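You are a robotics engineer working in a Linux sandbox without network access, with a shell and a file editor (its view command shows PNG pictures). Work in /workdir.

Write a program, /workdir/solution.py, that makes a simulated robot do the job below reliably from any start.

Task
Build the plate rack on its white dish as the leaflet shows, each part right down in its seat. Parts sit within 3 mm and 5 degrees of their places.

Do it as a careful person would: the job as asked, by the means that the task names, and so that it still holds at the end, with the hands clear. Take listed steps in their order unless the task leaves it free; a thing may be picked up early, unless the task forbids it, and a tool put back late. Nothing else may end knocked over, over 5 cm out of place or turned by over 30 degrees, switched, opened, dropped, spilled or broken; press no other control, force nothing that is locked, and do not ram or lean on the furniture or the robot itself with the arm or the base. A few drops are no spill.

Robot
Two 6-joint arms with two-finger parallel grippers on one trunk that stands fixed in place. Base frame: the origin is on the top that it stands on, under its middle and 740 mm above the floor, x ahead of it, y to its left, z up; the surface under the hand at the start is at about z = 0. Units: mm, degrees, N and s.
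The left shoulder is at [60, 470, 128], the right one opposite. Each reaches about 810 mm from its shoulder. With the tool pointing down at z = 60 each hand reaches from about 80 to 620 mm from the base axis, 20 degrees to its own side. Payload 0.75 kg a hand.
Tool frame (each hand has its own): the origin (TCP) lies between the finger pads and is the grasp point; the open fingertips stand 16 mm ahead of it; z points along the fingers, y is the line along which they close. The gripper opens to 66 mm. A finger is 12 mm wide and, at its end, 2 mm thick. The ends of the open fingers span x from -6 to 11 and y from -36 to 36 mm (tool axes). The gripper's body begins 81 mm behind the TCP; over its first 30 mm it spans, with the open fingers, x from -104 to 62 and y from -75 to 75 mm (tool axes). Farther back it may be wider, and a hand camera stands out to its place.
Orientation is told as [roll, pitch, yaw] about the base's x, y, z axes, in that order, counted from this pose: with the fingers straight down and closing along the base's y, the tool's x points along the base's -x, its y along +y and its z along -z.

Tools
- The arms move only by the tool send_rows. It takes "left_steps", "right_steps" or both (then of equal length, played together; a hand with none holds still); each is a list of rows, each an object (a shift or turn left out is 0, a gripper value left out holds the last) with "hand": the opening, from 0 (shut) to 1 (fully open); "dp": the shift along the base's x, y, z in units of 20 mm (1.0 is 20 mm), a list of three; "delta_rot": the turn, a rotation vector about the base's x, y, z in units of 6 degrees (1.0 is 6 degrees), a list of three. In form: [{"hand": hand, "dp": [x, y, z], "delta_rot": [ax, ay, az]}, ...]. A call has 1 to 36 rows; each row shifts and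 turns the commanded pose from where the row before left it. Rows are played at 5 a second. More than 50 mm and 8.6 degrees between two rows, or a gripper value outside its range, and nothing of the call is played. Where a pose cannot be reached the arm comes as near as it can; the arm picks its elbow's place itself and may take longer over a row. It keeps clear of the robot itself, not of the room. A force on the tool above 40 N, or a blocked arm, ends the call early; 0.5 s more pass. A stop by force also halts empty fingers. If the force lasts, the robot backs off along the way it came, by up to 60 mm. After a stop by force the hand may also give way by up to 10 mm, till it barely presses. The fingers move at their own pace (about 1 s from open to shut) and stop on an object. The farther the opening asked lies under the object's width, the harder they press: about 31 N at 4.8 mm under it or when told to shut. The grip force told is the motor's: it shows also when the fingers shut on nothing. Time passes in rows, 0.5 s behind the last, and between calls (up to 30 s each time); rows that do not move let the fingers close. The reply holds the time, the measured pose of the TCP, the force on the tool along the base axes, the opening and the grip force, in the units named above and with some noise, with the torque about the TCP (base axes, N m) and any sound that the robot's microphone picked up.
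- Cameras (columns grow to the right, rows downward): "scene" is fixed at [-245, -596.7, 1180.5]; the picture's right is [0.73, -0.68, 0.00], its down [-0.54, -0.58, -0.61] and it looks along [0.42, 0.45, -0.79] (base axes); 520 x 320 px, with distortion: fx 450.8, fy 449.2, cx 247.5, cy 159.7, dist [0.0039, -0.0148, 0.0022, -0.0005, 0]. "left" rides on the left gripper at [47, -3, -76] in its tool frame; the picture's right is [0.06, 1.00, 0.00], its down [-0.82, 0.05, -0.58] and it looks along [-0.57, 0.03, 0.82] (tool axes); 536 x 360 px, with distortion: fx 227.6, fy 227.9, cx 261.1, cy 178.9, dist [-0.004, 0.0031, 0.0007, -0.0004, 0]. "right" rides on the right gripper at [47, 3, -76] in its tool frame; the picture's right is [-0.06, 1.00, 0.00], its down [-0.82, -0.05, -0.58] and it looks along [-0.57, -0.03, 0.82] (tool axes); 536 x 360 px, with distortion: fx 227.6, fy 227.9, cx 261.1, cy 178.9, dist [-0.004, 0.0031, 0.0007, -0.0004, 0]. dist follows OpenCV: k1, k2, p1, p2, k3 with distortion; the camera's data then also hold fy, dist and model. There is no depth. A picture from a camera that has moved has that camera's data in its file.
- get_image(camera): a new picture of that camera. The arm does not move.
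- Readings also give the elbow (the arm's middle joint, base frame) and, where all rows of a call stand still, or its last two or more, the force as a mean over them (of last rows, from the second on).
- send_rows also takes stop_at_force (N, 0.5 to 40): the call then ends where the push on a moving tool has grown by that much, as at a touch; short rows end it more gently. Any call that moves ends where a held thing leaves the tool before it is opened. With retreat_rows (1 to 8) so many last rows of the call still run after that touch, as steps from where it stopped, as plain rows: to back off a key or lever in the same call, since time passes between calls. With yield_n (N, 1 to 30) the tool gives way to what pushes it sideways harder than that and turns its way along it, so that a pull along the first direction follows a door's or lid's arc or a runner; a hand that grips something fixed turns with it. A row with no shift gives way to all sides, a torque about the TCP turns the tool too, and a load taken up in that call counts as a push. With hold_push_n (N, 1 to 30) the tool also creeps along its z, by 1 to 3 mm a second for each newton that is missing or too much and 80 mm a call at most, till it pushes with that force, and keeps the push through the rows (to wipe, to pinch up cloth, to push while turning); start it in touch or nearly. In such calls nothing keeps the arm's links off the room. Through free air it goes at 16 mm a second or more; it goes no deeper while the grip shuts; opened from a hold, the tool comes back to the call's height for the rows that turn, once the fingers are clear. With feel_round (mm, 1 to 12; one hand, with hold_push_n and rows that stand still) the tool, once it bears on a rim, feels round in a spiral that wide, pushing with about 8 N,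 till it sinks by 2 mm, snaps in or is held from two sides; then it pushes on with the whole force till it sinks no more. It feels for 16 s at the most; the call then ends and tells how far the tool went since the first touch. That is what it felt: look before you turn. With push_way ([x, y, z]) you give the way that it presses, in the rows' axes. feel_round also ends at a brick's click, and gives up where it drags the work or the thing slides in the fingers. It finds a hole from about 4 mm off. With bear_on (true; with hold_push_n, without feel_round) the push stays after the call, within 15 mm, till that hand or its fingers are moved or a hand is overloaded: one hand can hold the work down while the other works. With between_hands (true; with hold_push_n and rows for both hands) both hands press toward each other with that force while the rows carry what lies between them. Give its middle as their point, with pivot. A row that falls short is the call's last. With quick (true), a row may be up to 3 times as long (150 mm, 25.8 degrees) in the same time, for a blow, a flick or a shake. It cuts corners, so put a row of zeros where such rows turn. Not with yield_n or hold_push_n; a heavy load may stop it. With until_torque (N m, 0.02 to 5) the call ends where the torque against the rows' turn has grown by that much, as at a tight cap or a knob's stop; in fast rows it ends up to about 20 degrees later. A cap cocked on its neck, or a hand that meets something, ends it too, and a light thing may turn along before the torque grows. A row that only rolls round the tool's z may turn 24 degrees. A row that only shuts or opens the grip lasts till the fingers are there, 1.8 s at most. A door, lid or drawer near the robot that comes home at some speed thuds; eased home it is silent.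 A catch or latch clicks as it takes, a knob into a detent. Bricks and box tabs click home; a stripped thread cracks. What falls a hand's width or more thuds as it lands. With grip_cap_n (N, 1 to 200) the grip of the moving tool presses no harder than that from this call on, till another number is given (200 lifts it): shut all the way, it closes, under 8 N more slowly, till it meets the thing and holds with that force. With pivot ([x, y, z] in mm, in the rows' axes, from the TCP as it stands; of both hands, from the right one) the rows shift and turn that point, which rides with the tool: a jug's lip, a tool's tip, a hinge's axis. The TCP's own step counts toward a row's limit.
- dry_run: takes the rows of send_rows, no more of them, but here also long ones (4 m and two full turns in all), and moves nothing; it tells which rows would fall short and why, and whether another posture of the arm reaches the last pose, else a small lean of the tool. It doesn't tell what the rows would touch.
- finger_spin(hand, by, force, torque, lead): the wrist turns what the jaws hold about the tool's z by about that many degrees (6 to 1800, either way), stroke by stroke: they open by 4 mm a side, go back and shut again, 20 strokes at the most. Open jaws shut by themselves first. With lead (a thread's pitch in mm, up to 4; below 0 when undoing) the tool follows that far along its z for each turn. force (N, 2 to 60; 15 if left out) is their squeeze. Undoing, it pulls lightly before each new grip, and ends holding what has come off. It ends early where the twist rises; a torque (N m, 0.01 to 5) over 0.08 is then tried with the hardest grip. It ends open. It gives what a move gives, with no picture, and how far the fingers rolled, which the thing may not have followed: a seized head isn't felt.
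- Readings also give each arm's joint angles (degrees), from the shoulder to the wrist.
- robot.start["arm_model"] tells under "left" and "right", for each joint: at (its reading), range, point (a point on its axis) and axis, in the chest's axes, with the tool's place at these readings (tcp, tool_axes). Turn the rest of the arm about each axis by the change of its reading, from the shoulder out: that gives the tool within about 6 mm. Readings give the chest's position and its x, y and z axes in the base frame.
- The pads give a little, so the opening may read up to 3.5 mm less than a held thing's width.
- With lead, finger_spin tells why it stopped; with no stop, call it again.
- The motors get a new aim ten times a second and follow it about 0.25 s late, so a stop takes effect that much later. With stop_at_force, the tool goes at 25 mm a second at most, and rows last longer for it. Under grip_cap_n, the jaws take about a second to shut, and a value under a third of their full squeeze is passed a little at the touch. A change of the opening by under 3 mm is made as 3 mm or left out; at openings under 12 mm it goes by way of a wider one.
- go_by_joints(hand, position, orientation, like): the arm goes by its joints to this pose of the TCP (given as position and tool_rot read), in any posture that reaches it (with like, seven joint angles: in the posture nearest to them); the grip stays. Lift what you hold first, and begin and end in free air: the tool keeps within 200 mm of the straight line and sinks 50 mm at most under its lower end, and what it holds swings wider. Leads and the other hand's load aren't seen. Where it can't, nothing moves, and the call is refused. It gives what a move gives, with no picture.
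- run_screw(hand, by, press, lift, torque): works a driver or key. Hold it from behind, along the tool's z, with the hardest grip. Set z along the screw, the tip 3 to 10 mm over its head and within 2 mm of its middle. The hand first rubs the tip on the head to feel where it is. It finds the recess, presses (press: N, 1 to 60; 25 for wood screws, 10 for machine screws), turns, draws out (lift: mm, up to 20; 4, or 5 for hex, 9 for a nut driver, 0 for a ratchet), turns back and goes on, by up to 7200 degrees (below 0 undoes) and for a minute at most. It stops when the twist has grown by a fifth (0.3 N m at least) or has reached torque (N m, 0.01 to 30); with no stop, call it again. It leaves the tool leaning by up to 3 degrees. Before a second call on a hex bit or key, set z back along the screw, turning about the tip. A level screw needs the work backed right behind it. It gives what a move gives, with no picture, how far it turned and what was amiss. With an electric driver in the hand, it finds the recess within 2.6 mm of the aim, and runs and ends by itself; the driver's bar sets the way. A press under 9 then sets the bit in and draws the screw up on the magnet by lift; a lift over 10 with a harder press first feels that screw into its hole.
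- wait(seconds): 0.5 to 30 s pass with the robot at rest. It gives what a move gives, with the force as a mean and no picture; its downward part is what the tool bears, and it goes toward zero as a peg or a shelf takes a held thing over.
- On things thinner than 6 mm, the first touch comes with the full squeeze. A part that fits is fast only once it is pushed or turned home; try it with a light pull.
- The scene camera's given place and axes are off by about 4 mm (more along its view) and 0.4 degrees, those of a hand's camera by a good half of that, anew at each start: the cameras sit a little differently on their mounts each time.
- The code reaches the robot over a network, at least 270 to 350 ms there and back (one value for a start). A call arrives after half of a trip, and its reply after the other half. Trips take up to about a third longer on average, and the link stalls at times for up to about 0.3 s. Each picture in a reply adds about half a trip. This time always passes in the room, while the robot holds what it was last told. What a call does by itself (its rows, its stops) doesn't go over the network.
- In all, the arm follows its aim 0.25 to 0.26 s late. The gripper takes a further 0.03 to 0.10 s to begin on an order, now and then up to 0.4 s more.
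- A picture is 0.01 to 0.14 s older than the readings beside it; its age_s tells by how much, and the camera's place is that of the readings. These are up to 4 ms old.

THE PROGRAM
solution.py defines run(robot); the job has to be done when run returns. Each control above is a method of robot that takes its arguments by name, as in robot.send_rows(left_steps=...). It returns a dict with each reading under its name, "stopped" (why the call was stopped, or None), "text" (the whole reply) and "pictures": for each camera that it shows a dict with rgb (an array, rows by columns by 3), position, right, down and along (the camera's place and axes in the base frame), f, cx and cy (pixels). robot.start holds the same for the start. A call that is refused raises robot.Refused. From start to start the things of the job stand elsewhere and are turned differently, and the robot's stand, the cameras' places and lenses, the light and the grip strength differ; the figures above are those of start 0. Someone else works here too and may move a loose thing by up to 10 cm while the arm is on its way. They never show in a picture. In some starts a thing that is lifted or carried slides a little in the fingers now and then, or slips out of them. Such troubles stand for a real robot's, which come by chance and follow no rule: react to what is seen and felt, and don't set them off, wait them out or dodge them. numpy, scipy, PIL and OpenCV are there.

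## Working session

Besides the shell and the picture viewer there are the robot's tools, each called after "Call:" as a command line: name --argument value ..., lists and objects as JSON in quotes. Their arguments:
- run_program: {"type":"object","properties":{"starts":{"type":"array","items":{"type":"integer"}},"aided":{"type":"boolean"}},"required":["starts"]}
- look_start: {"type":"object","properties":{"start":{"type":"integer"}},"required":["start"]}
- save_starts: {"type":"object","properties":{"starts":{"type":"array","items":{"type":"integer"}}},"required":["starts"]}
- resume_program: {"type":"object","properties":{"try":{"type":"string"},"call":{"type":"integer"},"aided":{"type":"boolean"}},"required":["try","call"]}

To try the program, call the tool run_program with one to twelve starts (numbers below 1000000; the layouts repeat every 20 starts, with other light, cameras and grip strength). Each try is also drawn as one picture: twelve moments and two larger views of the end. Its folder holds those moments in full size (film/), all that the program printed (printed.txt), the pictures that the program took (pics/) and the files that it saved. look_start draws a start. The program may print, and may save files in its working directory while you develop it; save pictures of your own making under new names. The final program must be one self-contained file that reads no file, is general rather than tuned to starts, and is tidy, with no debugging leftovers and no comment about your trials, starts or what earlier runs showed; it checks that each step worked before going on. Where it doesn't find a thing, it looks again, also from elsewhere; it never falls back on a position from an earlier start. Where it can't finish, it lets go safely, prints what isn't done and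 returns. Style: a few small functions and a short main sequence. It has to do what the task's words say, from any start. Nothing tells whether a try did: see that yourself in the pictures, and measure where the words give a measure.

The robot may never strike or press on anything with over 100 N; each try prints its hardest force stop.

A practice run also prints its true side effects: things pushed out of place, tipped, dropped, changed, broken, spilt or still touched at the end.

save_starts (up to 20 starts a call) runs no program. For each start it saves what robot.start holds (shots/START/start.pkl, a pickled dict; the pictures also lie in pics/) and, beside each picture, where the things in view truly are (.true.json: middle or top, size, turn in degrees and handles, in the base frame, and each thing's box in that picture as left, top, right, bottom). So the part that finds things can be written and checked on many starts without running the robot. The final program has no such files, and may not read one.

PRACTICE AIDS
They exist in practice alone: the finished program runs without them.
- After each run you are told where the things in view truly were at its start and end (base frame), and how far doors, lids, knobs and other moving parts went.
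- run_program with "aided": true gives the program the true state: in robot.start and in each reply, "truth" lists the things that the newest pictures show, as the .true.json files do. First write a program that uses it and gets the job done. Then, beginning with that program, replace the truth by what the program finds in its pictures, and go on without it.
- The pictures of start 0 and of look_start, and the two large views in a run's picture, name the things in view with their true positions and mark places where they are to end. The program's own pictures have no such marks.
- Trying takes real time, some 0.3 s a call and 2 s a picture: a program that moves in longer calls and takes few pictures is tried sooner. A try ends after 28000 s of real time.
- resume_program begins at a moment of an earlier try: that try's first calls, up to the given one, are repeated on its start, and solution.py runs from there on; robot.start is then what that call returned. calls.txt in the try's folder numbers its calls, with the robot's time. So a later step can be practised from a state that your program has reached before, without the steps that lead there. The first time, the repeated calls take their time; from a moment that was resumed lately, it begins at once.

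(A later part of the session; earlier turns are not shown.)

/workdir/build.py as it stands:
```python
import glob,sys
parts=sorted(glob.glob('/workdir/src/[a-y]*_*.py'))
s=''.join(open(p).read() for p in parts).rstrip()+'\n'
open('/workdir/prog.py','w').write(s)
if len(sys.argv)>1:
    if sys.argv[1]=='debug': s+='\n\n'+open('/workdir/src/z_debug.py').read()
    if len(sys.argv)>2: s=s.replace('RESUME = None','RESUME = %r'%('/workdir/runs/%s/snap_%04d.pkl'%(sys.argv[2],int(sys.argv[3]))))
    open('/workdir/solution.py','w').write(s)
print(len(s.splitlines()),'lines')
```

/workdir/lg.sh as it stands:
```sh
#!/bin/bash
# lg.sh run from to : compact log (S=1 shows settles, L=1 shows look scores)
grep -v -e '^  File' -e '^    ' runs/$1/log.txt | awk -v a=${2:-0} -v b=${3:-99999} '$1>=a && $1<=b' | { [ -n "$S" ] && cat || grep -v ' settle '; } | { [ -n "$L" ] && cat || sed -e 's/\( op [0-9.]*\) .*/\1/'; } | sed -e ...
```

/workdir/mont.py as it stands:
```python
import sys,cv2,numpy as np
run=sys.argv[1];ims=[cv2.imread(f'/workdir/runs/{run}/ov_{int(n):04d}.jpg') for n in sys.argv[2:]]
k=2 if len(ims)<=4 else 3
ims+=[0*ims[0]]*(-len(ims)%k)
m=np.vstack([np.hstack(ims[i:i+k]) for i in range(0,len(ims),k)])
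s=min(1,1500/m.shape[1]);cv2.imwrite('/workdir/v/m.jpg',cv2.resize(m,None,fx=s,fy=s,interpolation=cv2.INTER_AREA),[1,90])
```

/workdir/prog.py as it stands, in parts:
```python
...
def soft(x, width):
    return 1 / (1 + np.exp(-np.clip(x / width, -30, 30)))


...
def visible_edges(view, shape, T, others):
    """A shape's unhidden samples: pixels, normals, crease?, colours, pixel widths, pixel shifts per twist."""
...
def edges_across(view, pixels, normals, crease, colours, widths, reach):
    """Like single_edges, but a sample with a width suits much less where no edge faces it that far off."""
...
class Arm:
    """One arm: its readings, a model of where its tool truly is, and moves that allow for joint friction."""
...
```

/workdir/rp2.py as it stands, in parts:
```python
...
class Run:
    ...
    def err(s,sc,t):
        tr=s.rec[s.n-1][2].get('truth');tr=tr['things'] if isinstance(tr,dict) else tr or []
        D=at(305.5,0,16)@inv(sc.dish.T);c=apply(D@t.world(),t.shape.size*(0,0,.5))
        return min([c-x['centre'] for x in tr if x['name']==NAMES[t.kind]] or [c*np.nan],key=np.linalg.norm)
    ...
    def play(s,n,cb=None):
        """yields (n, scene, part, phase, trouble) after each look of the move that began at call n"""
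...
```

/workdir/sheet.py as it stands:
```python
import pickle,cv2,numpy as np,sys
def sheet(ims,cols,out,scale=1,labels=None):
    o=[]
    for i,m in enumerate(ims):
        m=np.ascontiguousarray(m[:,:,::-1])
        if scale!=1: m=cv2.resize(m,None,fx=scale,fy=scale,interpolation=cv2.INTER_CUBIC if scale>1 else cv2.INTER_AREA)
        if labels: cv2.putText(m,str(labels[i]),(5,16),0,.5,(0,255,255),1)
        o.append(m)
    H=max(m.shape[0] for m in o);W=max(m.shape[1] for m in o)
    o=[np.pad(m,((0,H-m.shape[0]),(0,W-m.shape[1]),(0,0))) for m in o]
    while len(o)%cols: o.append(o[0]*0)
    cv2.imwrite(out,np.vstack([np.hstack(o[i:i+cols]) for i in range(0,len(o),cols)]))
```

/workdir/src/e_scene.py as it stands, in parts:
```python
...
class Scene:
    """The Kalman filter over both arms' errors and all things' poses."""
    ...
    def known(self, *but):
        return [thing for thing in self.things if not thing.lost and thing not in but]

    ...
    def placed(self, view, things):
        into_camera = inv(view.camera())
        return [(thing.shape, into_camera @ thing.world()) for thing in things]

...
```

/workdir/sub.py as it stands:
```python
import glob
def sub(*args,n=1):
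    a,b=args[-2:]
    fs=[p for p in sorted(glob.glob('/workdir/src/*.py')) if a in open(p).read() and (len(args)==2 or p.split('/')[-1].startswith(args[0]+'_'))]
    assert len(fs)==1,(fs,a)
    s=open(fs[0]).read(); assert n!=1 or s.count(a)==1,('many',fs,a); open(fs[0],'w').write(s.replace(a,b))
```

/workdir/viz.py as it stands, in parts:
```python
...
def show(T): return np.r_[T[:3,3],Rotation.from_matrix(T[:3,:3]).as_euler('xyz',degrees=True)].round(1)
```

```bash
cd /workdir && export OMP_NUM_THREADS=1 && ls runs | tail -8 && W=230 ./lg.sh 017_start3 567 640 | head -70
```

```text
016_start5
016_start6
016_start8
016_start9
017_start0
017_start10
017_start14
017_start3
567 1212 look r [308.9 -117.9 153.7 -179.7 -0.5 -179.3] op 66.0  cup [309.4 -119.1 22.6 -0.1 -0 0.3] dish: [0.5 -132.8 6.5 -0.2 -0.1 -0 ] true [307 -132 65] yaw 90.0 tilt 0 err [-1 -0.7 -0 ]
567 1212 check cup 0.7 0.3 1
567 1212 > next_move
567 1212 === move divider 15 right grip 0
567 1212 > approach
567 1212 travel room 29 height 154 2
569 1220 look r [310.1 -354 160.5 176.6 0.5 -90 ] op 66.0  divider [300 -353.3 15 6.1 0.4 90.5] dish: [-10.2 -367.1 -0.9 6 0.4 90.2] true [301 -366 66] yaw -90.0 tilt 6 err [-0.5 -0.7 -1.2]
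572 1224 look r [313.9 -353 140.9 173.6 -0.3 -89.4] op 20.3  divider [299.7 -353.1 15 6 0.3 90.2] dish: [-10.6 -367.1 -0.8 6 0.4 89.9] true [301 -366 66] yaw -90.0 tilt 6 err [-0.9 -0.8 -1.1]
575 1230 look r [307.7 -353.5 99.4 174.2 -0.1 -89.8] op 20.3  divider [299 -353 15.2 6.4 0.2 90.3] dish: [-10.9 -366.9 -0.6 6.3 0.2 90 ] true [301 -366 66] yaw -90.0 tilt 6 err [-0.9 -0.8 -0.9]
575 1230 > grasp
576 1232 > lift
578 1236 look r [307.7 -353.8 147.8 174.3 0.1 -89.3] op 2.8  divider held [-0.3 0 83.9 180 -0.5 179.8] dish: [-10.7 -367.3 48.5 5.7 0.4 90.6] true [300 -366 114] yaw -90.0 tilt 6 err [-0.2 -0.9 0.3]
578 1236 > insert
578 1236 travel room 21 height 188 2
580 1241 look r [309.2 -122.1 212.7 179.8 -0.1 -90.3] op 2.8  divider held [0.2 -0.1 77.2 179.4 2.4 -179.2] dish: [0.2 -136.2 119.4 -0.4 -2.3 88.6] true [307 -135 178] yaw -91.0 tilt 0 err [-1.8 -3.2 7.4]
582 1244 look r [310.3 -116.1 195 179.3 -2.5 -88.9] op 2.8  divider held [0.3 -0.1 77.4 179.4 2.6 -179.1] dish: [0.9 -133.5 101.7 -0 -0 89.9] true [308 -131 161] yaw -89.0 tilt 2 err [-1.6 -2.5 6.7]
584 1247 look r [309.6 -115.7 188.1 179.3 -2.4 -88.9] op 2.8  divider held [0.3 -0.1 77.2 179.3 2.6 -179.1] dish: [0.2 -133 94.9 -0.1 -0.1 89.9] true [307 -130 154] yaw -89.0 tilt 2 err [-1.4 -3.1 6.9]
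586 1250 look r [309.6 -115.7 174.3 179.4 -2.3 -89 ] op 2.8  divider held [0.4 -0.1 77.2 179.3 2.6 -179.1] dish: [0.4 -132.9 81.1 -0.2 -0.3 89.8] true [307 -130 140] yaw -89.0 tilt 2 err [-1.3 -3.1 7.1]
586 1250 entered [0.3 71.5] 81.5
589 1261 look r [309.5 -115.6 110.4 179.6 -2 -89.3] op 2.8  divider held [-1.4 0.1 77 179.7 1.5 179.9] dish: [0.4 -130.7 17.3 0 0.5 90.6] true [307 -130 76] yaw -90.0 tilt 2 err [-1.1 -0.2 7.3]
589 1261 after lower [2.8 7.8]
591 1266 look r [310.2 -115.7 191 179.2 -2.5 -88.8] op 2.8  divider held [0.2 0 77 179.4 2.4 -179.4] dish: [0.6 -133 98 0.2 0.1 90.3] true [307 -131 157] yaw -89.0 tilt 2 err [-0.7 -1.9 7 ]
593 1268 look r [309.6 -116.2 195 179.2 -2.5 -89.1] op 2.8  divider held [0.3 -0 77.2 179.4 2.6 -179.3] dish: [0.1 -133.6 101.8 0.1 -0.1 89.8] true [307 -131 161] yaw -89.0 tilt 2 err [-1.3 -2.6 6.8]
596 1273 look r [309.2 -115.2 190.7 179.2 -2.6 -88.9] op 2.8  divider held [0.4 -0 76.8 179.4 2.7 -179.2] dish: [-0.2 -132.8 97.9 0 -0 90 ] true [306 -131 157] yaw -89.0 tilt 2 err [-0.7 -1.8 6.9]
598 1277 look r [309.3 -116 172.9 179.3 -2.5 -88.9] op 2.8  divider held [-0.9 -0.2 73.2 179.2 3.6 -179.4] dish: [0.3 -132 83.6 -0.2 -1 90.2] true [306 -131 138] yaw -89.0 tilt 2 err [-0.4 -1.9 11.6]
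598 1277 entered [1.2 74.2] 81.5
601 1288 look r [309.5 -115.6 110.5 180 -2.4 -89.2] op 2.8  divider held [-1 -0.2 73.2 179.2 3.6 -179.4] dish: [1.4 -131.6 21.2 -0.8 -1.1 89.9] true [307 -130 76] yaw -90.0 tilt 2 err [-0.8 -2.6 11.2]
601 1288 TROUBLE in insert the divider is not seen where it should be
601 1288 SETBACK the divider is not seen where it should be
601 1288 > free_hand
602 1290 > insert
602 1290 travel room 29 height 210 2
604 1296 look r [306.8 -349.8 126.2 172.3 -3.8 -88.7] op 2.8  divider held [0.4 0.3 69.8 179.3 3 -179.8] dish: [-12.1 -368.8 41.4 6.9 1 90.4] true [299 -364 92] yaw -89.0 tilt 8 err [0.4 -3.9 15.1]
608 1303 look r [307.5 -349.9 116 172.9 -3.3 -89.2] op 2.8  divider held [0.3 -0 70 179.1 2.9 -180 ] dish: [-10.5 -368.1 30.9 6.1 0.6 90.1] true [300 -363 82] yaw -90.0 tilt 6 err [0.3 -4.6 14.6]
611 1307 look r [307.5 -350.1 109.7 172.6 -3.3 -89.2] op 2.9  divider held [-1.6 -0.6 67.3 178.7 2.5 179.3] dish: [-10.1 -366.2 27.1 6.1 0.8 90.9] true [300 -363 76] yaw -90.0 tilt 6 err [0.7 -2.5 16.8]
615 1315 look r [308.6 -351.1 99.4 173 -2.5 -90.1] op 2.8  divider held [-2.4 -0.4 66.4 178.7 5 179.4] dish: [-8.6 -365.4 17.5 5.7 -2.4 89.6] true [301 -364 66] yaw -90.0 tilt 7 err [0.9 -3.5 17.2]
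615 1315 entered [2.9 18.8] 20.61037748412815
616 1315 look r [308.5 -351.2 99.4 173 -2.6 -90.1] op 2.8  divider held [-3.5 -0.2 65 178.8 6.2 179.5] dish: [-8.7 -364.4 19.1 5.8 -3.6 89.4] true [301 -364 66] yaw -90.0 tilt 7 err [0.9 -3.6 18.7]
616 1315 after lower [3.5 20.9]
618 1318 look r [307.1 -351.3 109.3 172.7 -2.7 -89.8] op 2.9  divider held [-1.8 -0.5 66.5 178.6 4 179.2] dish: [-10.3 -366.5 27.5 5.9 -1.3 90.2] true [300 -364 75] yaw -90.0 tilt 6 err [0.3 -3.6 18.2]
620 1321 look r [307.5 -349.7 112.8 172.2 -3.9 -90 ] op 2.9  divider held [-1.8 -0.7 67 178.5 3.4 179 ] dish: [-10.2 -366.1 30.5 6.2 0.4 90.3] true [300 -363 79] yaw -90.0 tilt 6 err [0.7 -2.7 17.2]
623 1325 look r [307 -350.3 108 172.3 -3.5 -90.2] op 2.9  divider held [-1.9 -0.9 67.3 178.3 3.1 178.9] dish: [-10.5 -366.3 25.5 6 0.3 90.1] true [300 -364 74] yaw -91.0 tilt 6 err [0.2 -2 17.2]
625 1329 look r [308.8 -351.6 98.9 172.7 -2.9 -90.2] op 2.9  divider held [-2.8 -0.7 66.8 178.4 5.3 179.1] dish: [-8.4 -365.9 16.7 5.7 -2.4 89.7] true [301 -364 66] yaw -90.0 tilt 7 err [1 -4 16.4]
625 1329 entered [2.7 18 ] 20.61037748412815
626 1329 look r [308.7 -351.7 99 172.7 -2.9 -90.2] op 2.9  divider held [-3.5 -0 62.7 178.7 6.7 179.3] dish: [-8.7 -365.1 20.9 6 -3.7 89.4] true [301 -364 65] yaw -90.0 tilt 7 err [1 -4.4 21.5]
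626 1329 after lower [3 22.8]
628 1333 look r [307 -352.1 105.3 172.4 -2.9 -90.2] op 2.9  divider held [-2 -1 66.1 178.1 2.8 178.4] dish: [-10.2 -367.3 23.9 5.7 -0 90.7] true [300 -365 72] yaw -91.0 tilt 6 err [0.3 -2.2 17.6]
631 1337 look r [307.3 -351.5 114.2 171.8 -3.2 -91.2] op 3.0  divider held [-2.6 -1.5 66.3 177.7 3 178.3] dish: [-10.2 -366.2 32.5 5.9 0.1 89.8] true [300 -364 81] yaw -92.0 tilt 5 err [0.5 -2.2 17.3]
633 1340 look r [307.5 -351.1 105.5 171.5 -3.6 -90.8] op 3.0  divider held [-2.8 -1.6 66.3 177.5 2.9 178.3] dish: [-10.2 -366 23.9 6.1 0.5 90.2] true [300 -364 72] yaw -91.0 tilt 6 err [0.6 -1.5 17.6]
635 1344 look r [309.3 -351.6 98.7 172 -2.9 -90.7] op 2.9  divider held [-3.2 -1.3 65.6 177.7 4.4 178.3] dish: [-8.1 -365.4 17.7 5.8 -1.6 90.1] true [301 -364 65] yaw -90.0 tilt 7 err [1.5 -2.8 18.5]
635 1344 entered [3.2 18.7] 20.61037748412815
636 1344 look r [309.2 -351.6 98.7 172 -2.9 -90.7] op 2.9  divider held [-5.2 -0.9 64.6 178 7.1 178.4] dish: [-8.3 -363.4 18.7 6 -4.3 89.6] true [301 -364 65] yaw -90.0 tilt 7 err [1.4 -3.1 19.2]
636 1344 after lower [4.4 20.7]
638 1347 look r [307.6 -352 107.6 171.3 -3.1 -90.9] op 3.1  divider held [-2 -2.1 66.8 177.1 2.7 178 ] dish: [-9.9 -367.2 25.5 5.8 0.3 90.4] true [300 -364 74] yaw -91.0 tilt 6 err [0.6 -3 17.3]
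```

```bash
cd /workdir && export OMP_NUM_THREADS=1 && python mont.py 017_start3 575 578 580 586 589 598
```

```text
(no output)
```

View /workdir/v/m.jpg

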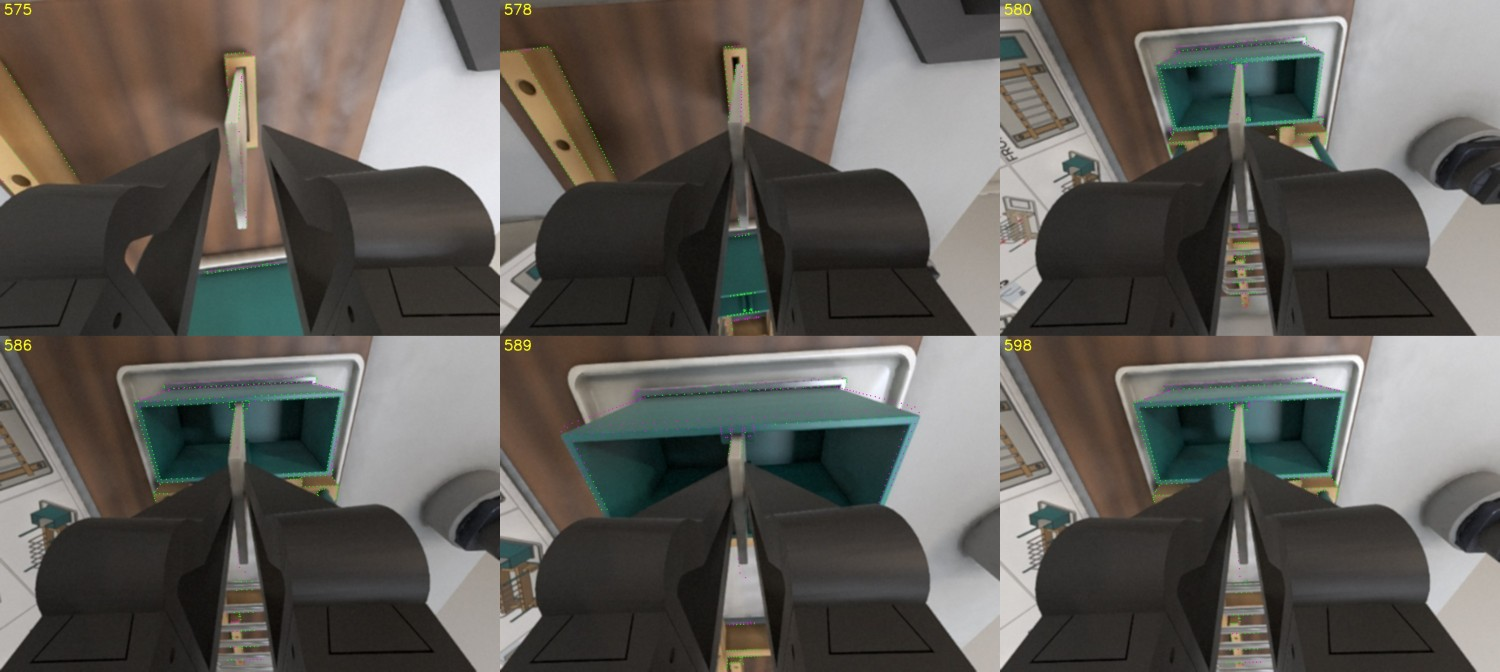

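```bash
cd /workdir && export OMP_NUM_THREADS=1 && cat viz.py | head -30 && cat > w1.py <<'E'
from rp2 import *
r=Run(sys.argv[1]); tiles=[]
last=[]
_p=Arm.picture
def pic(a): last[:]=[_p(a)]; return last[0]
Arm.picture=pic
_fs=Scene.follow_slip
def fs(sc,view,part):
    T=part.T.copy(); _fs(sc,view,part)
    if not np.allclose(T,part.T): print('   slip',show(T),'->',show(part.T))
Scene.follow_slip=fs
for m,sc,part,phase,tr in r.play(int(sys.argv[2])):
    print(m,phase,part.kind,show(part.T),'err',r.err(sc,part).round(1),tr or '')
    if part.holder and len(tiles)<6:
        v=last[0]; s=4
        im=cv2.resize(np.clip(v.image**.8*230,0,255).astype(np.uint8),None,fx=s,fy=s,interpolation=cv2.INTER_CUBIC)
        e=visible_edges(v,*sc.placed(v,[part])[0],sc.placed(v,sc.known(part)))
        off,su=edges_across(v,*e[:5],3);q=(su*np.exp(-.5*(off/.8)**2)).max(1)
        for (u,w),c in zip(e[0],q): cv2.circle(im,(int((u+.5)*s),int((w+.5)*s)),2,(0,255,0) if c>.2 else (255,0,255),-1)
        tiles.append(im[50*s:270*s,225*s:285*s])
    if len(tiles)>=6: break
cv2.imwrite('v/m.jpg',np.hstack(tiles)[:,:,::-1])
E
python w1.py 017_start3 567
```

```text
from prog import *
from sheet import sheet
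np.set_printoptions(suppress=True,linewidth=200,precision=2)
def overlay(scene,view,s=2,things=None):
    m=cv2.resize(np.clip(view.image**.8*230,0,255).astype(np.uint8),None,fx=s,fy=s,interpolation=cv2.INTER_CUBIC)
    C=inv(view.camera());placed={t:(t.shape,C@t.world()) for t in scene.known()};out={}
    for t in things or placed:
        e=visible_edges(view,*placed[t],[p for k,p in placed.items() if k is not t])
        if len(e[0])<1: continue
        off,su=edges_across(view,*e[:5],3);q=(su*np.exp(-.5*(off/.8)**2)).max(1);out[t]=(len(q),q.mean())
        for (u,w),c in zip(e[0],q): cv2.circle(m,(int((u+.5)*s),int((w+.5)*s)),1 if s>=2 else 0,(0,255,0) if c>.2 else (255,0,255),-1)
    return m,out
def show(T): return np.r_[T[:3,3],Rotation.from_matrix(T[:3,:3]).as_euler('xyz',degrees=True)].round(1)
569 approach divider [ 299.9 -353.3   14.9    6.1    0.4   90.6] err [-0.5 -0.6 -1.2] 
572 approach divider [ 300.1 -353.    14.9    6.1    0.4   90.3] err [-0.9 -0.7 -1.2] 
575 approach divider [ 298.9 -353.    15.3    6.3    0.2   90.3] err [-0.9 -0.7 -0.8] 
578 lift divider [ -0.2   0.   83.8 180.   -0.5 179.8] err [-0.2 -0.9  0.4] 
   slip [ -0.2   0.   83.8 180.   -0.5 179.8] -> [   0.2   -0.1   77.4  179.4    2.1 -179.1]
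580 insert divider [   0.5   -0.1   76.5  179.3    2.7 -179. ] err [-1.8 -3.7  8. ] 
582 insert divider [   0.5   -0.1   77.   179.3    2.8 -179. ] err [-1.7 -2.9  7. ] 
584 insert divider [   0.5   -0.1   76.5  179.3    2.7 -179. ] err [-1.4 -3.2  7.5] 
586 insert divider [  -0.3   -0.2   74.7  179.3    2.6 -179.1] err [-1.2 -2.2  9.5] 
589 insert divider [  -0.3   -0.2   74.7  179.3    2.6 -179.1] err [-1.2 -2.1  9.7] the divider is not seen where it should be
```

View /workdir/v/m.jpg

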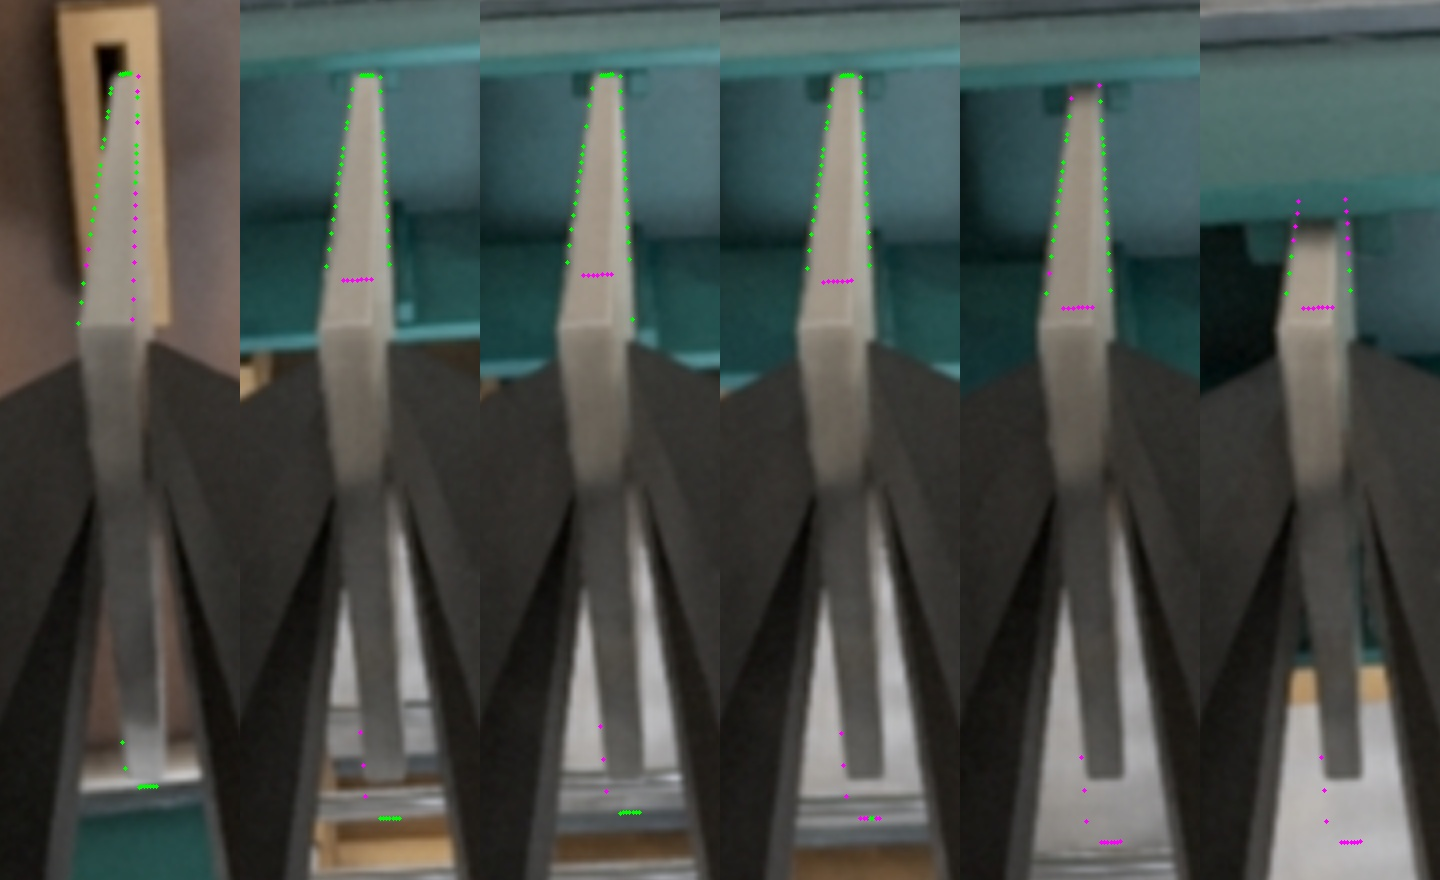

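```bash
cd /workdir && export OMP_NUM_THREADS=1 && python - <<'E'
from sub import sub
sub('''    white = soft(image.min(axis=2) - 0.42, 0.05) * (1 - wood)
''','''    white = np.maximum(soft(image.min(axis=2) - 0.42, 0.05) * (1 - wood), 0.8 * neutral * soft(green - 0.18, 0.03))
''')
E
python build.py && python w1.py 017_start3 567; grep "=== move divider" runs/017_start*/log.txt
```

```text
1493 lines
569 approach divider [ 299.9 -353.3   14.9    6.1    0.4   90.6] err [-0.5 -0.6 -1.2] 
572 approach divider [ 300.1 -353.    14.9    6.1    0.4   90.3] err [-0.9 -0.7 -1.2] 
575 approach divider [ 298.9 -353.    15.3    6.3    0.2   90.3] err [-0.9 -0.7 -0.8] 
578 lift divider [ -0.2   0.   83.8 180.   -0.5 179.8] err [-0.2 -0.9  0.4] 
580 insert divider [  -0.8   -0.2   83.3  179.6    1.7 -179.5] err [-1.5 -1.5  1.3] 
582 insert divider [  -0.8   -0.2   83.1  179.5    1.9 -179.4] err [-1.5 -1.1  1. ] 
584 insert divider [  -0.8   -0.2   82.9  179.4    2.  -179.3] err [-1.2 -1.7  1.2] 
586 insert divider [  -0.7   -0.3   82.7  179.4    2.1 -179.2] err [-1.1 -1.7  1.5] 
589 insert divider [  -3.4   -0.4   81.7  179.4    4.9 -179.1] err [-1.  -1.4  2.6] 
runs/017_start0/log.txt: 535  1209 === move divider 15 right grip 0
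runs/017_start10/log.txt: 652  1415 === move divider 15 right grip 0
runs/017_start14/log.txt: 693  1612 === move divider 15 right grip 0
runs/017_start3/log.txt: 567  1212 === move divider 15 right grip 0
```

View /workdir/v/m.jpg

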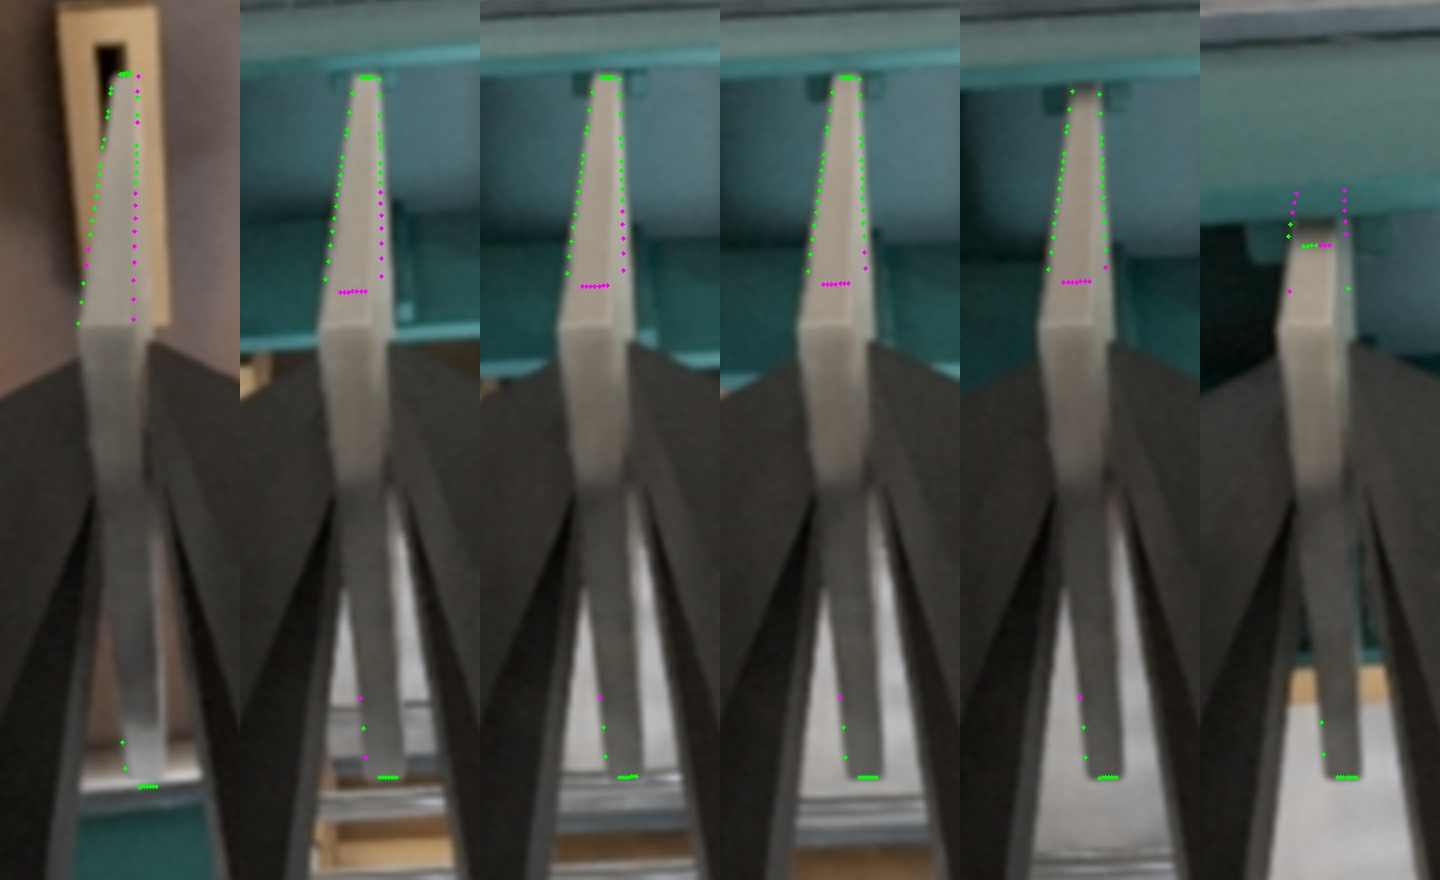

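```bash
cd /workdir && grep -h -e "=== move" -e SETBACK runs/017_start10/log.txt | cut -c1-130 | tail -22; grep -h -e "=== move" -e SETBACK runs/017_start14/log.txt | cut -c1-130 | tail -32
```

```text
  26    64 === move bar 0 left grip 0
  56   160 === move bar 1 left grip 3
  86   228 === move rail 2 right grip 0
 111   282 === move rail 3 right grip 3
 138   335 === move hoop 4 left grip 0
 168   398 === move hoop 5 left grip 0
 195   452 === move hoop 6 left grip 0
 220   502 === move hoop 7 left grip 0
 245   553 === move hoop 8 left grip 0
 271   600 === move hoop 9 left grip 0
 308   678 === move peg 13 right grip 0
 335   739 === move peg 10 left grip 0
 366   809 === move peg 11 right grip 5
 455   978 SETBACK the peg does not go into its seat
 471  1031 === move peg 11 right grip 6
 527  1142 === move peg 12 right grip 0
 555  1198 === move peg 13 right grip 0
 593  1283 === move hoop 8 left grip 0
 607  1313 SETBACK the hoop is 3.7 mm beside and -0.1 mm above its seat
 607  1313 === move hoop 8 left grip 0
 629  1359 === move cup 14 right grip 0
 652  1415 === move divider 15 right grip 0
 107   353 SETBACK the bar is 3.8 mm beside and 0.1 mm above its seat
 107   353 === move bar 1 left grip 2
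 136   424 === move rail 2 right grip 0
 168   494 === move rail 3 right grip 3
 197   553 === move hoop 4 left grip 0
 228   620 === move hoop 5 left grip 0
 252   670 === move hoop 6 left grip 0
 283   734 === move hoop 7 left grip 0
 308   785 === move hoop 8 left grip 0
 340   851 === move hoop 9 left grip 0
 371   910 SETBACK the hoop is 2.3 mm beside and -0.1 mm above its seat
 371   910 === move hoop 9 left grip 0
 384   933 SETBACK the hoop is 2.7 mm beside and 0.0 mm above its seat
 384   933 === move hoop 9 left grip 0
 397   957 SETBACK the hoop is 3.3 mm beside and -0.0 mm above its seat
 397   957 === move hoop 9 left grip 0
 410   980 SETBACK the hoop is 3.2 mm beside and 0.0 mm above its seat
 410   980 === move hoop 9 left grip 0
 423  1002 SETBACK the hoop is 3.6 mm beside and -0.1 mm above its seat
 423  1002 === move hoop 9 left grip 0
 443  1044 === move peg 13 right grip 0
 472  1114 === move peg 10 left grip 0
 502  1184 === move peg 11 right grip 5
 564  1314 === move peg 12 right grip 0
 594  1380 === move peg 13 right grip 0
 627  1456 === move hoop 9 left grip 0
 648  1506 === move cup 14 right grip 0
 659  1533 SETBACK the right arm was stopped: stopped in row 11 (right hand): the held thing left the tool; the commanded pose is 
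 670  1560 === move cup 14 right grip 0
 693  1612 === move divider 15 right grip 0
 729  1699 === move hoop 9 left grip 1
 740  1732 SETBACK the left arm was stopped: stopped in row 9 (left hand): the arm was blocked (hand on something outside); the co
```

```bash
cd /workdir && W=200 ./lg.sh 017_start10 366 420 | head -40; python mont.py 017_start10 $(ls runs/017_start10/ov_* | sed 's/.*ov_0*//;s/.jpg//' | awk '$1>=378 && $1<=405' | head -6)
```

```text
366 809 look l [368 157.4 197.4 179.3 14.1 133.6] op 65.9  peg [385.9 139.1 42.6 0 0.3 -0.2] dish: [80.9 139.5 26.3 0 0.2 -0.1] true [386 139 97] yaw -51.0 tilt 0 err [0.6 0.5 0.3]
366 809 check peg 0.6 0.1 1
366 809 > next_move
366 809 === move peg 11 right grip 5
366 809 > approach
366 809 travel room 30 height 200 2
367 821 travel room 28 height 149 2
369 827 look r [451.5 -238 149.5 -179.6 -45 -90.6] op 65.5  peg [449.8 -289 20 0.3 -0.2 -90.2] dish: [145.9 -288.5 3.7 0.3 -0.2 -90.1] true [451 -287 75] yaw -90.0 tilt 0 err [0.1 -1.3 -0.3]
372 832 look r [450.3 -250.7 134.2 -180 -45.3 -90.1] op 25.5  peg [449.9 -289.1 20 0.4 -0.2 -90.2] dish: [146.1 -288.5 3.8 0.4 -0.2 -90.1] true [451 -287 75] yaw -90.0 tilt 0 err [0.1 -1.3 -0.2]
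374 835 look r [449.4 -278.7 107.7 -179.4 -45.4 -90.5] op 25.5  peg [449.9 -289.1 20.2 0.3 -0.3 -90.2] dish: [146 -288.6 4 0.4 -0.3 -90.1] true [451 -287 75] yaw -90.0 tilt 0 err [0.1 -1.3 -0 ]
374 835 > grasp
375 838 > lift
377 841 look r [451.1 -277.7 156.1 -179.4 -45.5 -91 ] op 8.5  peg held [-54.9 0.3 67.6 -134.7 -0 -90 ] dish: [145.4 -288 53.3 -0.2 -0.5 -0.6] true [451 -287 123] yaw -90.0 tilt 0 err [-0.5 -0.8 1.3]
377 841 > insert
377 841 travel room 30 height 276 3
380 853 look r [218.4 132.8 171 179.1 -44.9 45.8] op 8.5  peg held [-54.9 0.1 67.2 -134.8 -0 -90 ] dish: [-80.7 137.6 68.1 0.3 0.7 135.1] true [227 139 136] yaw 45.0 tilt 1 err [-2.4 -0.8 3.1]
385 862 look r [220.2 134.4 160.7 -179.9 -45.3 45.1] op 8.5  peg held [-54.9 0.1 66.9 -134.7 0 -89.9] dish: [-79.3 140.4 58.1 -0.1 -0.1 135.1] true [229 141 126] yaw 45.0 tilt 0 err [-2.8 -0.8 3.1]
387 865 look r [220.1 134.1 151.5 -179.9 -45.5 44.8] op 8.5  peg held [-54.8 0 66.8 -134.7 0 -89.9] dish: [-79.4 140.1 49 -0.3 -0.1 134.9] true [229 141 116] yaw 45.0 tilt 0 err [-3 -1.1 4 ]
389 869 look r [219.7 136.1 150.5 -179.9 -46.4 45.4] op 8.5  peg held [-56 0.3 65.1 -133.3 -0.1 -90.1] dish: [-80.3 141.5 48.5 0.3 0.1 135.4] true [228 143 116] yaw 46.0 tilt 1 err [-2.7 -1.2 3.5]
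389 869 entered [2.3 22.4] 20
390 869 look r [219.8 136.1 150.5 -179.9 -46.4 45.4] op 8.5  peg held [-56.2 0.5 64.5 -133 -0.2 -90.2] dish: [-80.6 140.9 48.7 0.6 0.3 135.4] true [228 143 115] yaw 46.0 tilt 1 err [-2.9 -1.5 4.7]
390 869 after lower [2.1 22.6]
392 873 look r [219.1 137.6 158 -179.7 -46 45.4] op 8.5  peg held [-56.3 0.7 64.2 -132.8 -0.3 -90.3] dish: [-81.9 141.8 56.4 1.1 0.2 135.6] true [227 144 123] yaw 46.0 tilt 2 err [-2.9 -1.3 4.4]
394 876 look r [221.6 134.4 158.4 -179.7 -47.2 44.3] op 8.5  peg held [-56.3 0.7 64.1 -132.8 -0.3 -90.3] dish: [-78.4 139.7 57 -0 0.2 134.6] true [230 141 124] yaw 45.0 tilt 0 err [-3 -1.1 4 ]
398 883 look r [220.5 135.3 153.3 -179.5 -47.4 44.6] op 8.5  peg held [-56.3 0.6 64 -132.8 -0.3 -90.2] dish: [-79.5 141 52 -0.2 0.1 135 ] true [229 142 119] yaw 45.0 tilt 0 err [-3.2 -1.1 4 ]
401 888 look r [223.3 137 151.2 -179.5 -49.2 45 ] op 8.5  peg held [-58.3 0.5 61.5 -130.5 -0.2 -90.2] dish: [-77.2 142.4 50.3 0.3 0 135.4] true [232 144 117] yaw 46.0 tilt 1 err [-3.5 -1.4 4.3]
401 888 entered [4 24.2] 20
402 888 look r [223.5 137 151.2 -179.4 -49.2 45 ] op 8.5  peg held [-58.6 0.5 61.1 -130.2 -0.2 -90.2] dish: [-77.5 142.2 50.4 0.6 -0.1 135.4] true [232 144 117] yaw 46.0 tilt 1 err [-3.6 -1.5 4.4]
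402 888 after lower [3.8 24.3]
404 892 look r [224.2 136 156.2 -179.7 -48.8 44.9] op 8.5  peg held [-58.5 0.3 60.9 -130.2 -0.1 -90.1] dish: [-77.2 140.6 55.5 0.9 -0.1 135.1] true [232 143 122] yaw 45.0 tilt 2 err [-3 -1.8 4.5]
406 895 look r [221.6 136 156.5 179.7 -49.6 45.4] op 8.5  peg held [-58.5 0.2 60.8 -130.2 -0 -90 ] dish: [-78.8 141 56.1 0.2 0.3 135.2] true [230 143 122] yaw 45.0 tilt 1 err [-3.3 -1.7 5 ]
409 900 look r [221 136.8 151.1 179.7 -50 45.1] op 8.5  peg held [-58.4 0.2 60.8 -130.2 -0 -90 ] dish: [-78.9 142.3 50.7 -0.2 0.3 134.9] true [229 144 117] yaw 45.0 tilt 0 err [-2.8 -1.7 4.7]
412 906 look r [222.1 137.9 150.6 179.9 -51.7 45.4] op 8.5  peg held [-59.8 0.2 59 -128.7 -0.1 -90 ] dish: [-77.8 143.7 50.6 -0.4 0.2 135.4] true [231 145 117] yaw 46.0 tilt 1 err [-3.7 -1.4 4.6]
412 906 entered [4.5 24.5] 20
413 906 look r [222 137.9 150.7 179.9 -51.7 45.5] op 8.5  peg held [-59.9 0.3 58.7 -128.5 -0.1 -90.1] dish: [-78 143.4 50.7 -0.2 0.2 135.4] true [231 145 117] yaw 46.0 tilt 1 err [-3.8 -1.5 4.7]
413 906 after lower [4.2 24.7]
415 910 look r [221 138.1 155 180 -51.3 45.5] op 8.5  peg held [-60 0.3 58.7 -128.4 -0.1 -90.1] dish: [-79.5 143.3 55 0.2 0.2 135.5] true [229 145 121] yaw 46.0 tilt 1 err [-3 -1.4 5 ]
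418 915 look r [220.8 134.6 159.6 -179.8 -51.8 45.1] op 8.5  peg held [-60 0.3 58.7 -128.4 -0.1 -90 ] dish: [-79.5 140.5 59.7 -0.2 -0 135.2] true [229 142 126] yaw 46.0 tilt 0 err [-3.1 -1.7 4.7]
```

View /workdir/v/m.jpg

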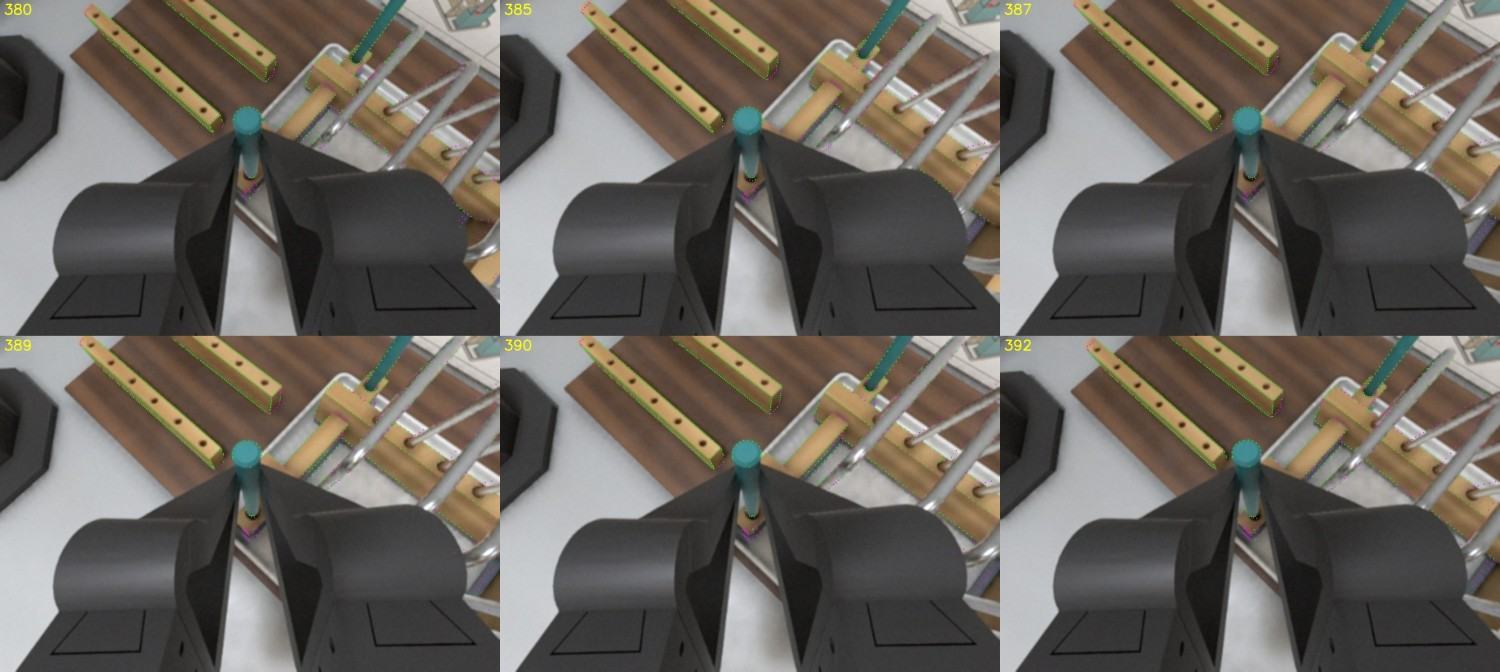

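```bash
cd /workdir && export OMP_NUM_THREADS=1 && python rp2.py 017_start10 366 2>&1 | head -12 | cut -c1-220; python rp2.py 017_start14 502 2>&1 | head -12| cut -c1-220
```

```text
369 approach peg [ 449.8 -289.    20.     0.3   -0.2  -90.2] err [ 0.1 -1.3 -0.3] dis74 peg104 div65 cup42 div?49 peg30 peg58 peg46 
372 approach peg [ 449.9 -289.1   20.     0.4   -0.2  -90.2] err [ 0.1 -1.3 -0.2] peg104 div65 cup37 div?49 peg21 peg59 peg46 
374 approach peg [ 449.9 -289.1   20.2    0.3   -0.3  -90.2] err [ 0.1 -1.3 -0. ] peg88 div66 div?32 peg44 peg54 peg52 
377 lift peg [ -54.9    0.1   67.7 -134.7    0.   -89.9] err [-0.4 -1.   0.4] peg57 div64 cup54 div90 peg25 peg15 peg42 
380 insert peg [ -55.    -0.    67.3 -134.8    0.1  -89.9] err [-1.6 -0.9  1.8] dis?48 hoo372 bar74 rai137 hoo?37 hoo?24 hoo67 peg18 peg31 
385 insert peg [ -55.    -0.1   67.  -134.7    0.1  -89.9] err [-2.  -0.9  1.7] dis?51 hoo363 bar74 rai128 hoo?37 hoo?14 hoo69 peg17 peg27 
387 insert peg [ -54.9   -0.1   66.9 -134.7    0.1  -89.9] err [-2.1 -1.3  2.7] dis?55 hoo347 bar76 rai131 hoo?34 hoo73 peg17 peg22 
389 insert peg [ -56.1    0.3   65.2 -133.3   -0.1  -90. ] err [-1.5 -1.5  1.9] dis52 hoo353 bar73 rai127 hoo?31 hoo75 peg16 peg23 
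390 insert peg [ -56.3    0.5   64.6 -133.    -0.2  -90.2] err [-1.5 -1.9  2.9] dis53 hoo353 bar73 rai128 hoo?31 hoo74 peg20 peg23 
392 insert peg [ -56.4    0.8   64.2 -132.8   -0.3  -90.3] err [-1.4 -1.8  2.5] dis58 hoo362 bar73 rai127 hoo?34 hoo71 peg20 peg27 
394 insert peg [ -56.4    0.8   64.2 -132.8   -0.3  -90.3] err [-1.7 -1.6  2.2] dis?54 hoo375 bar96 rai125 hoo?37 hoo?14 hoo70 peg21 peg27 
398 insert peg [ -56.4    0.7   64.1 -132.8   -0.3  -90.2] err [-1.8 -1.5  2.2] dis?55 hoo367 bar93 rai126 hoo?35 hoo72 peg21 peg25 
505 approach peg [ 457.6 -326.6   19.8    0.2   -0.3   90.8] err [ 0.5 -1.6 -0.3] peg150 div55 cup28 div44 peg61 peg42 peg27 
508 approach peg [ 457.7 -326.5   19.8    0.2   -0.4   90.8] err [ 0.5 -1.6 -0.3] peg101 div56 cup25 div41 peg60 peg39 peg27 
511 approach peg [ 457.7 -326.5   19.8    0.2   -0.4   90.8] err [ 0.4 -1.5 -0.2] peg84 div56 cup26 div23 peg44 peg53 peg25 
514 lift peg [ -53.2   -0.6   68.8 -135.5    0.2  -89.8] err [ 0.5 -1.9  0.8] dis37 peg37 div55 cup58 div78 peg26 peg48 peg62 
518 insert peg [ -53.    -0.7   68.4 -135.5    0.3  -89.8] err [-1.6 -0.4  1.8] dis?36 hoo344 rai100 bar76 hoo65 hoo20 hoo37 peg27 peg26 
522 insert peg [ -53.    -0.7   68.2 -135.5    0.3  -89.8] err [-1.6 -0.6  2.7] dis35 hoo334 rai112 bar77 hoo66 hoo13 hoo37 peg23 peg25 
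524 insert peg [ -52.9   -0.7   68.1 -135.5    0.3  -89.8] err [-1.6 -1.5  2.7] dis36 hoo306 rai116 bar77 hoo64 hoo32 peg16 peg25 
526 insert peg [ -53.4   -0.6   67.3 -134.6    0.2  -89.9] err [-1.2  0.5  2.1] dis38 hoo316 rai110 bar73 hoo64 hoo28 peg18 peg25 
527 insert peg [ -53.8   -0.6   66.7 -134.2    0.2  -89.9] err [-0.3  0.9  4.6] dis37 hoo305 rai114 bar78 hoo58 hoo25 peg14 peg22 
529 insert peg [ -54.4   -0.9   66.2 -134.     0.3  -89.8] err [-2.5 -1.3  2.8] dis?35 hoo324 rai108 bar79 hoo67 hoo37 peg22 peg29 
531 insert peg [ -54.4   -1.    66.1 -134.     0.3  -89.7] err [-2.5 -0.5  2.4] dis?34 hoo336 rai108 bar91 hoo64 hoo52 peg23 peg28 
533 insert peg [ -54.4   -1.    66.  -134.     0.3  -89.7] err [-2.8 -0.8  2.3] dis?36 hoo326 rai115 bar93 hoo64 hoo49 peg19 peg28 
```

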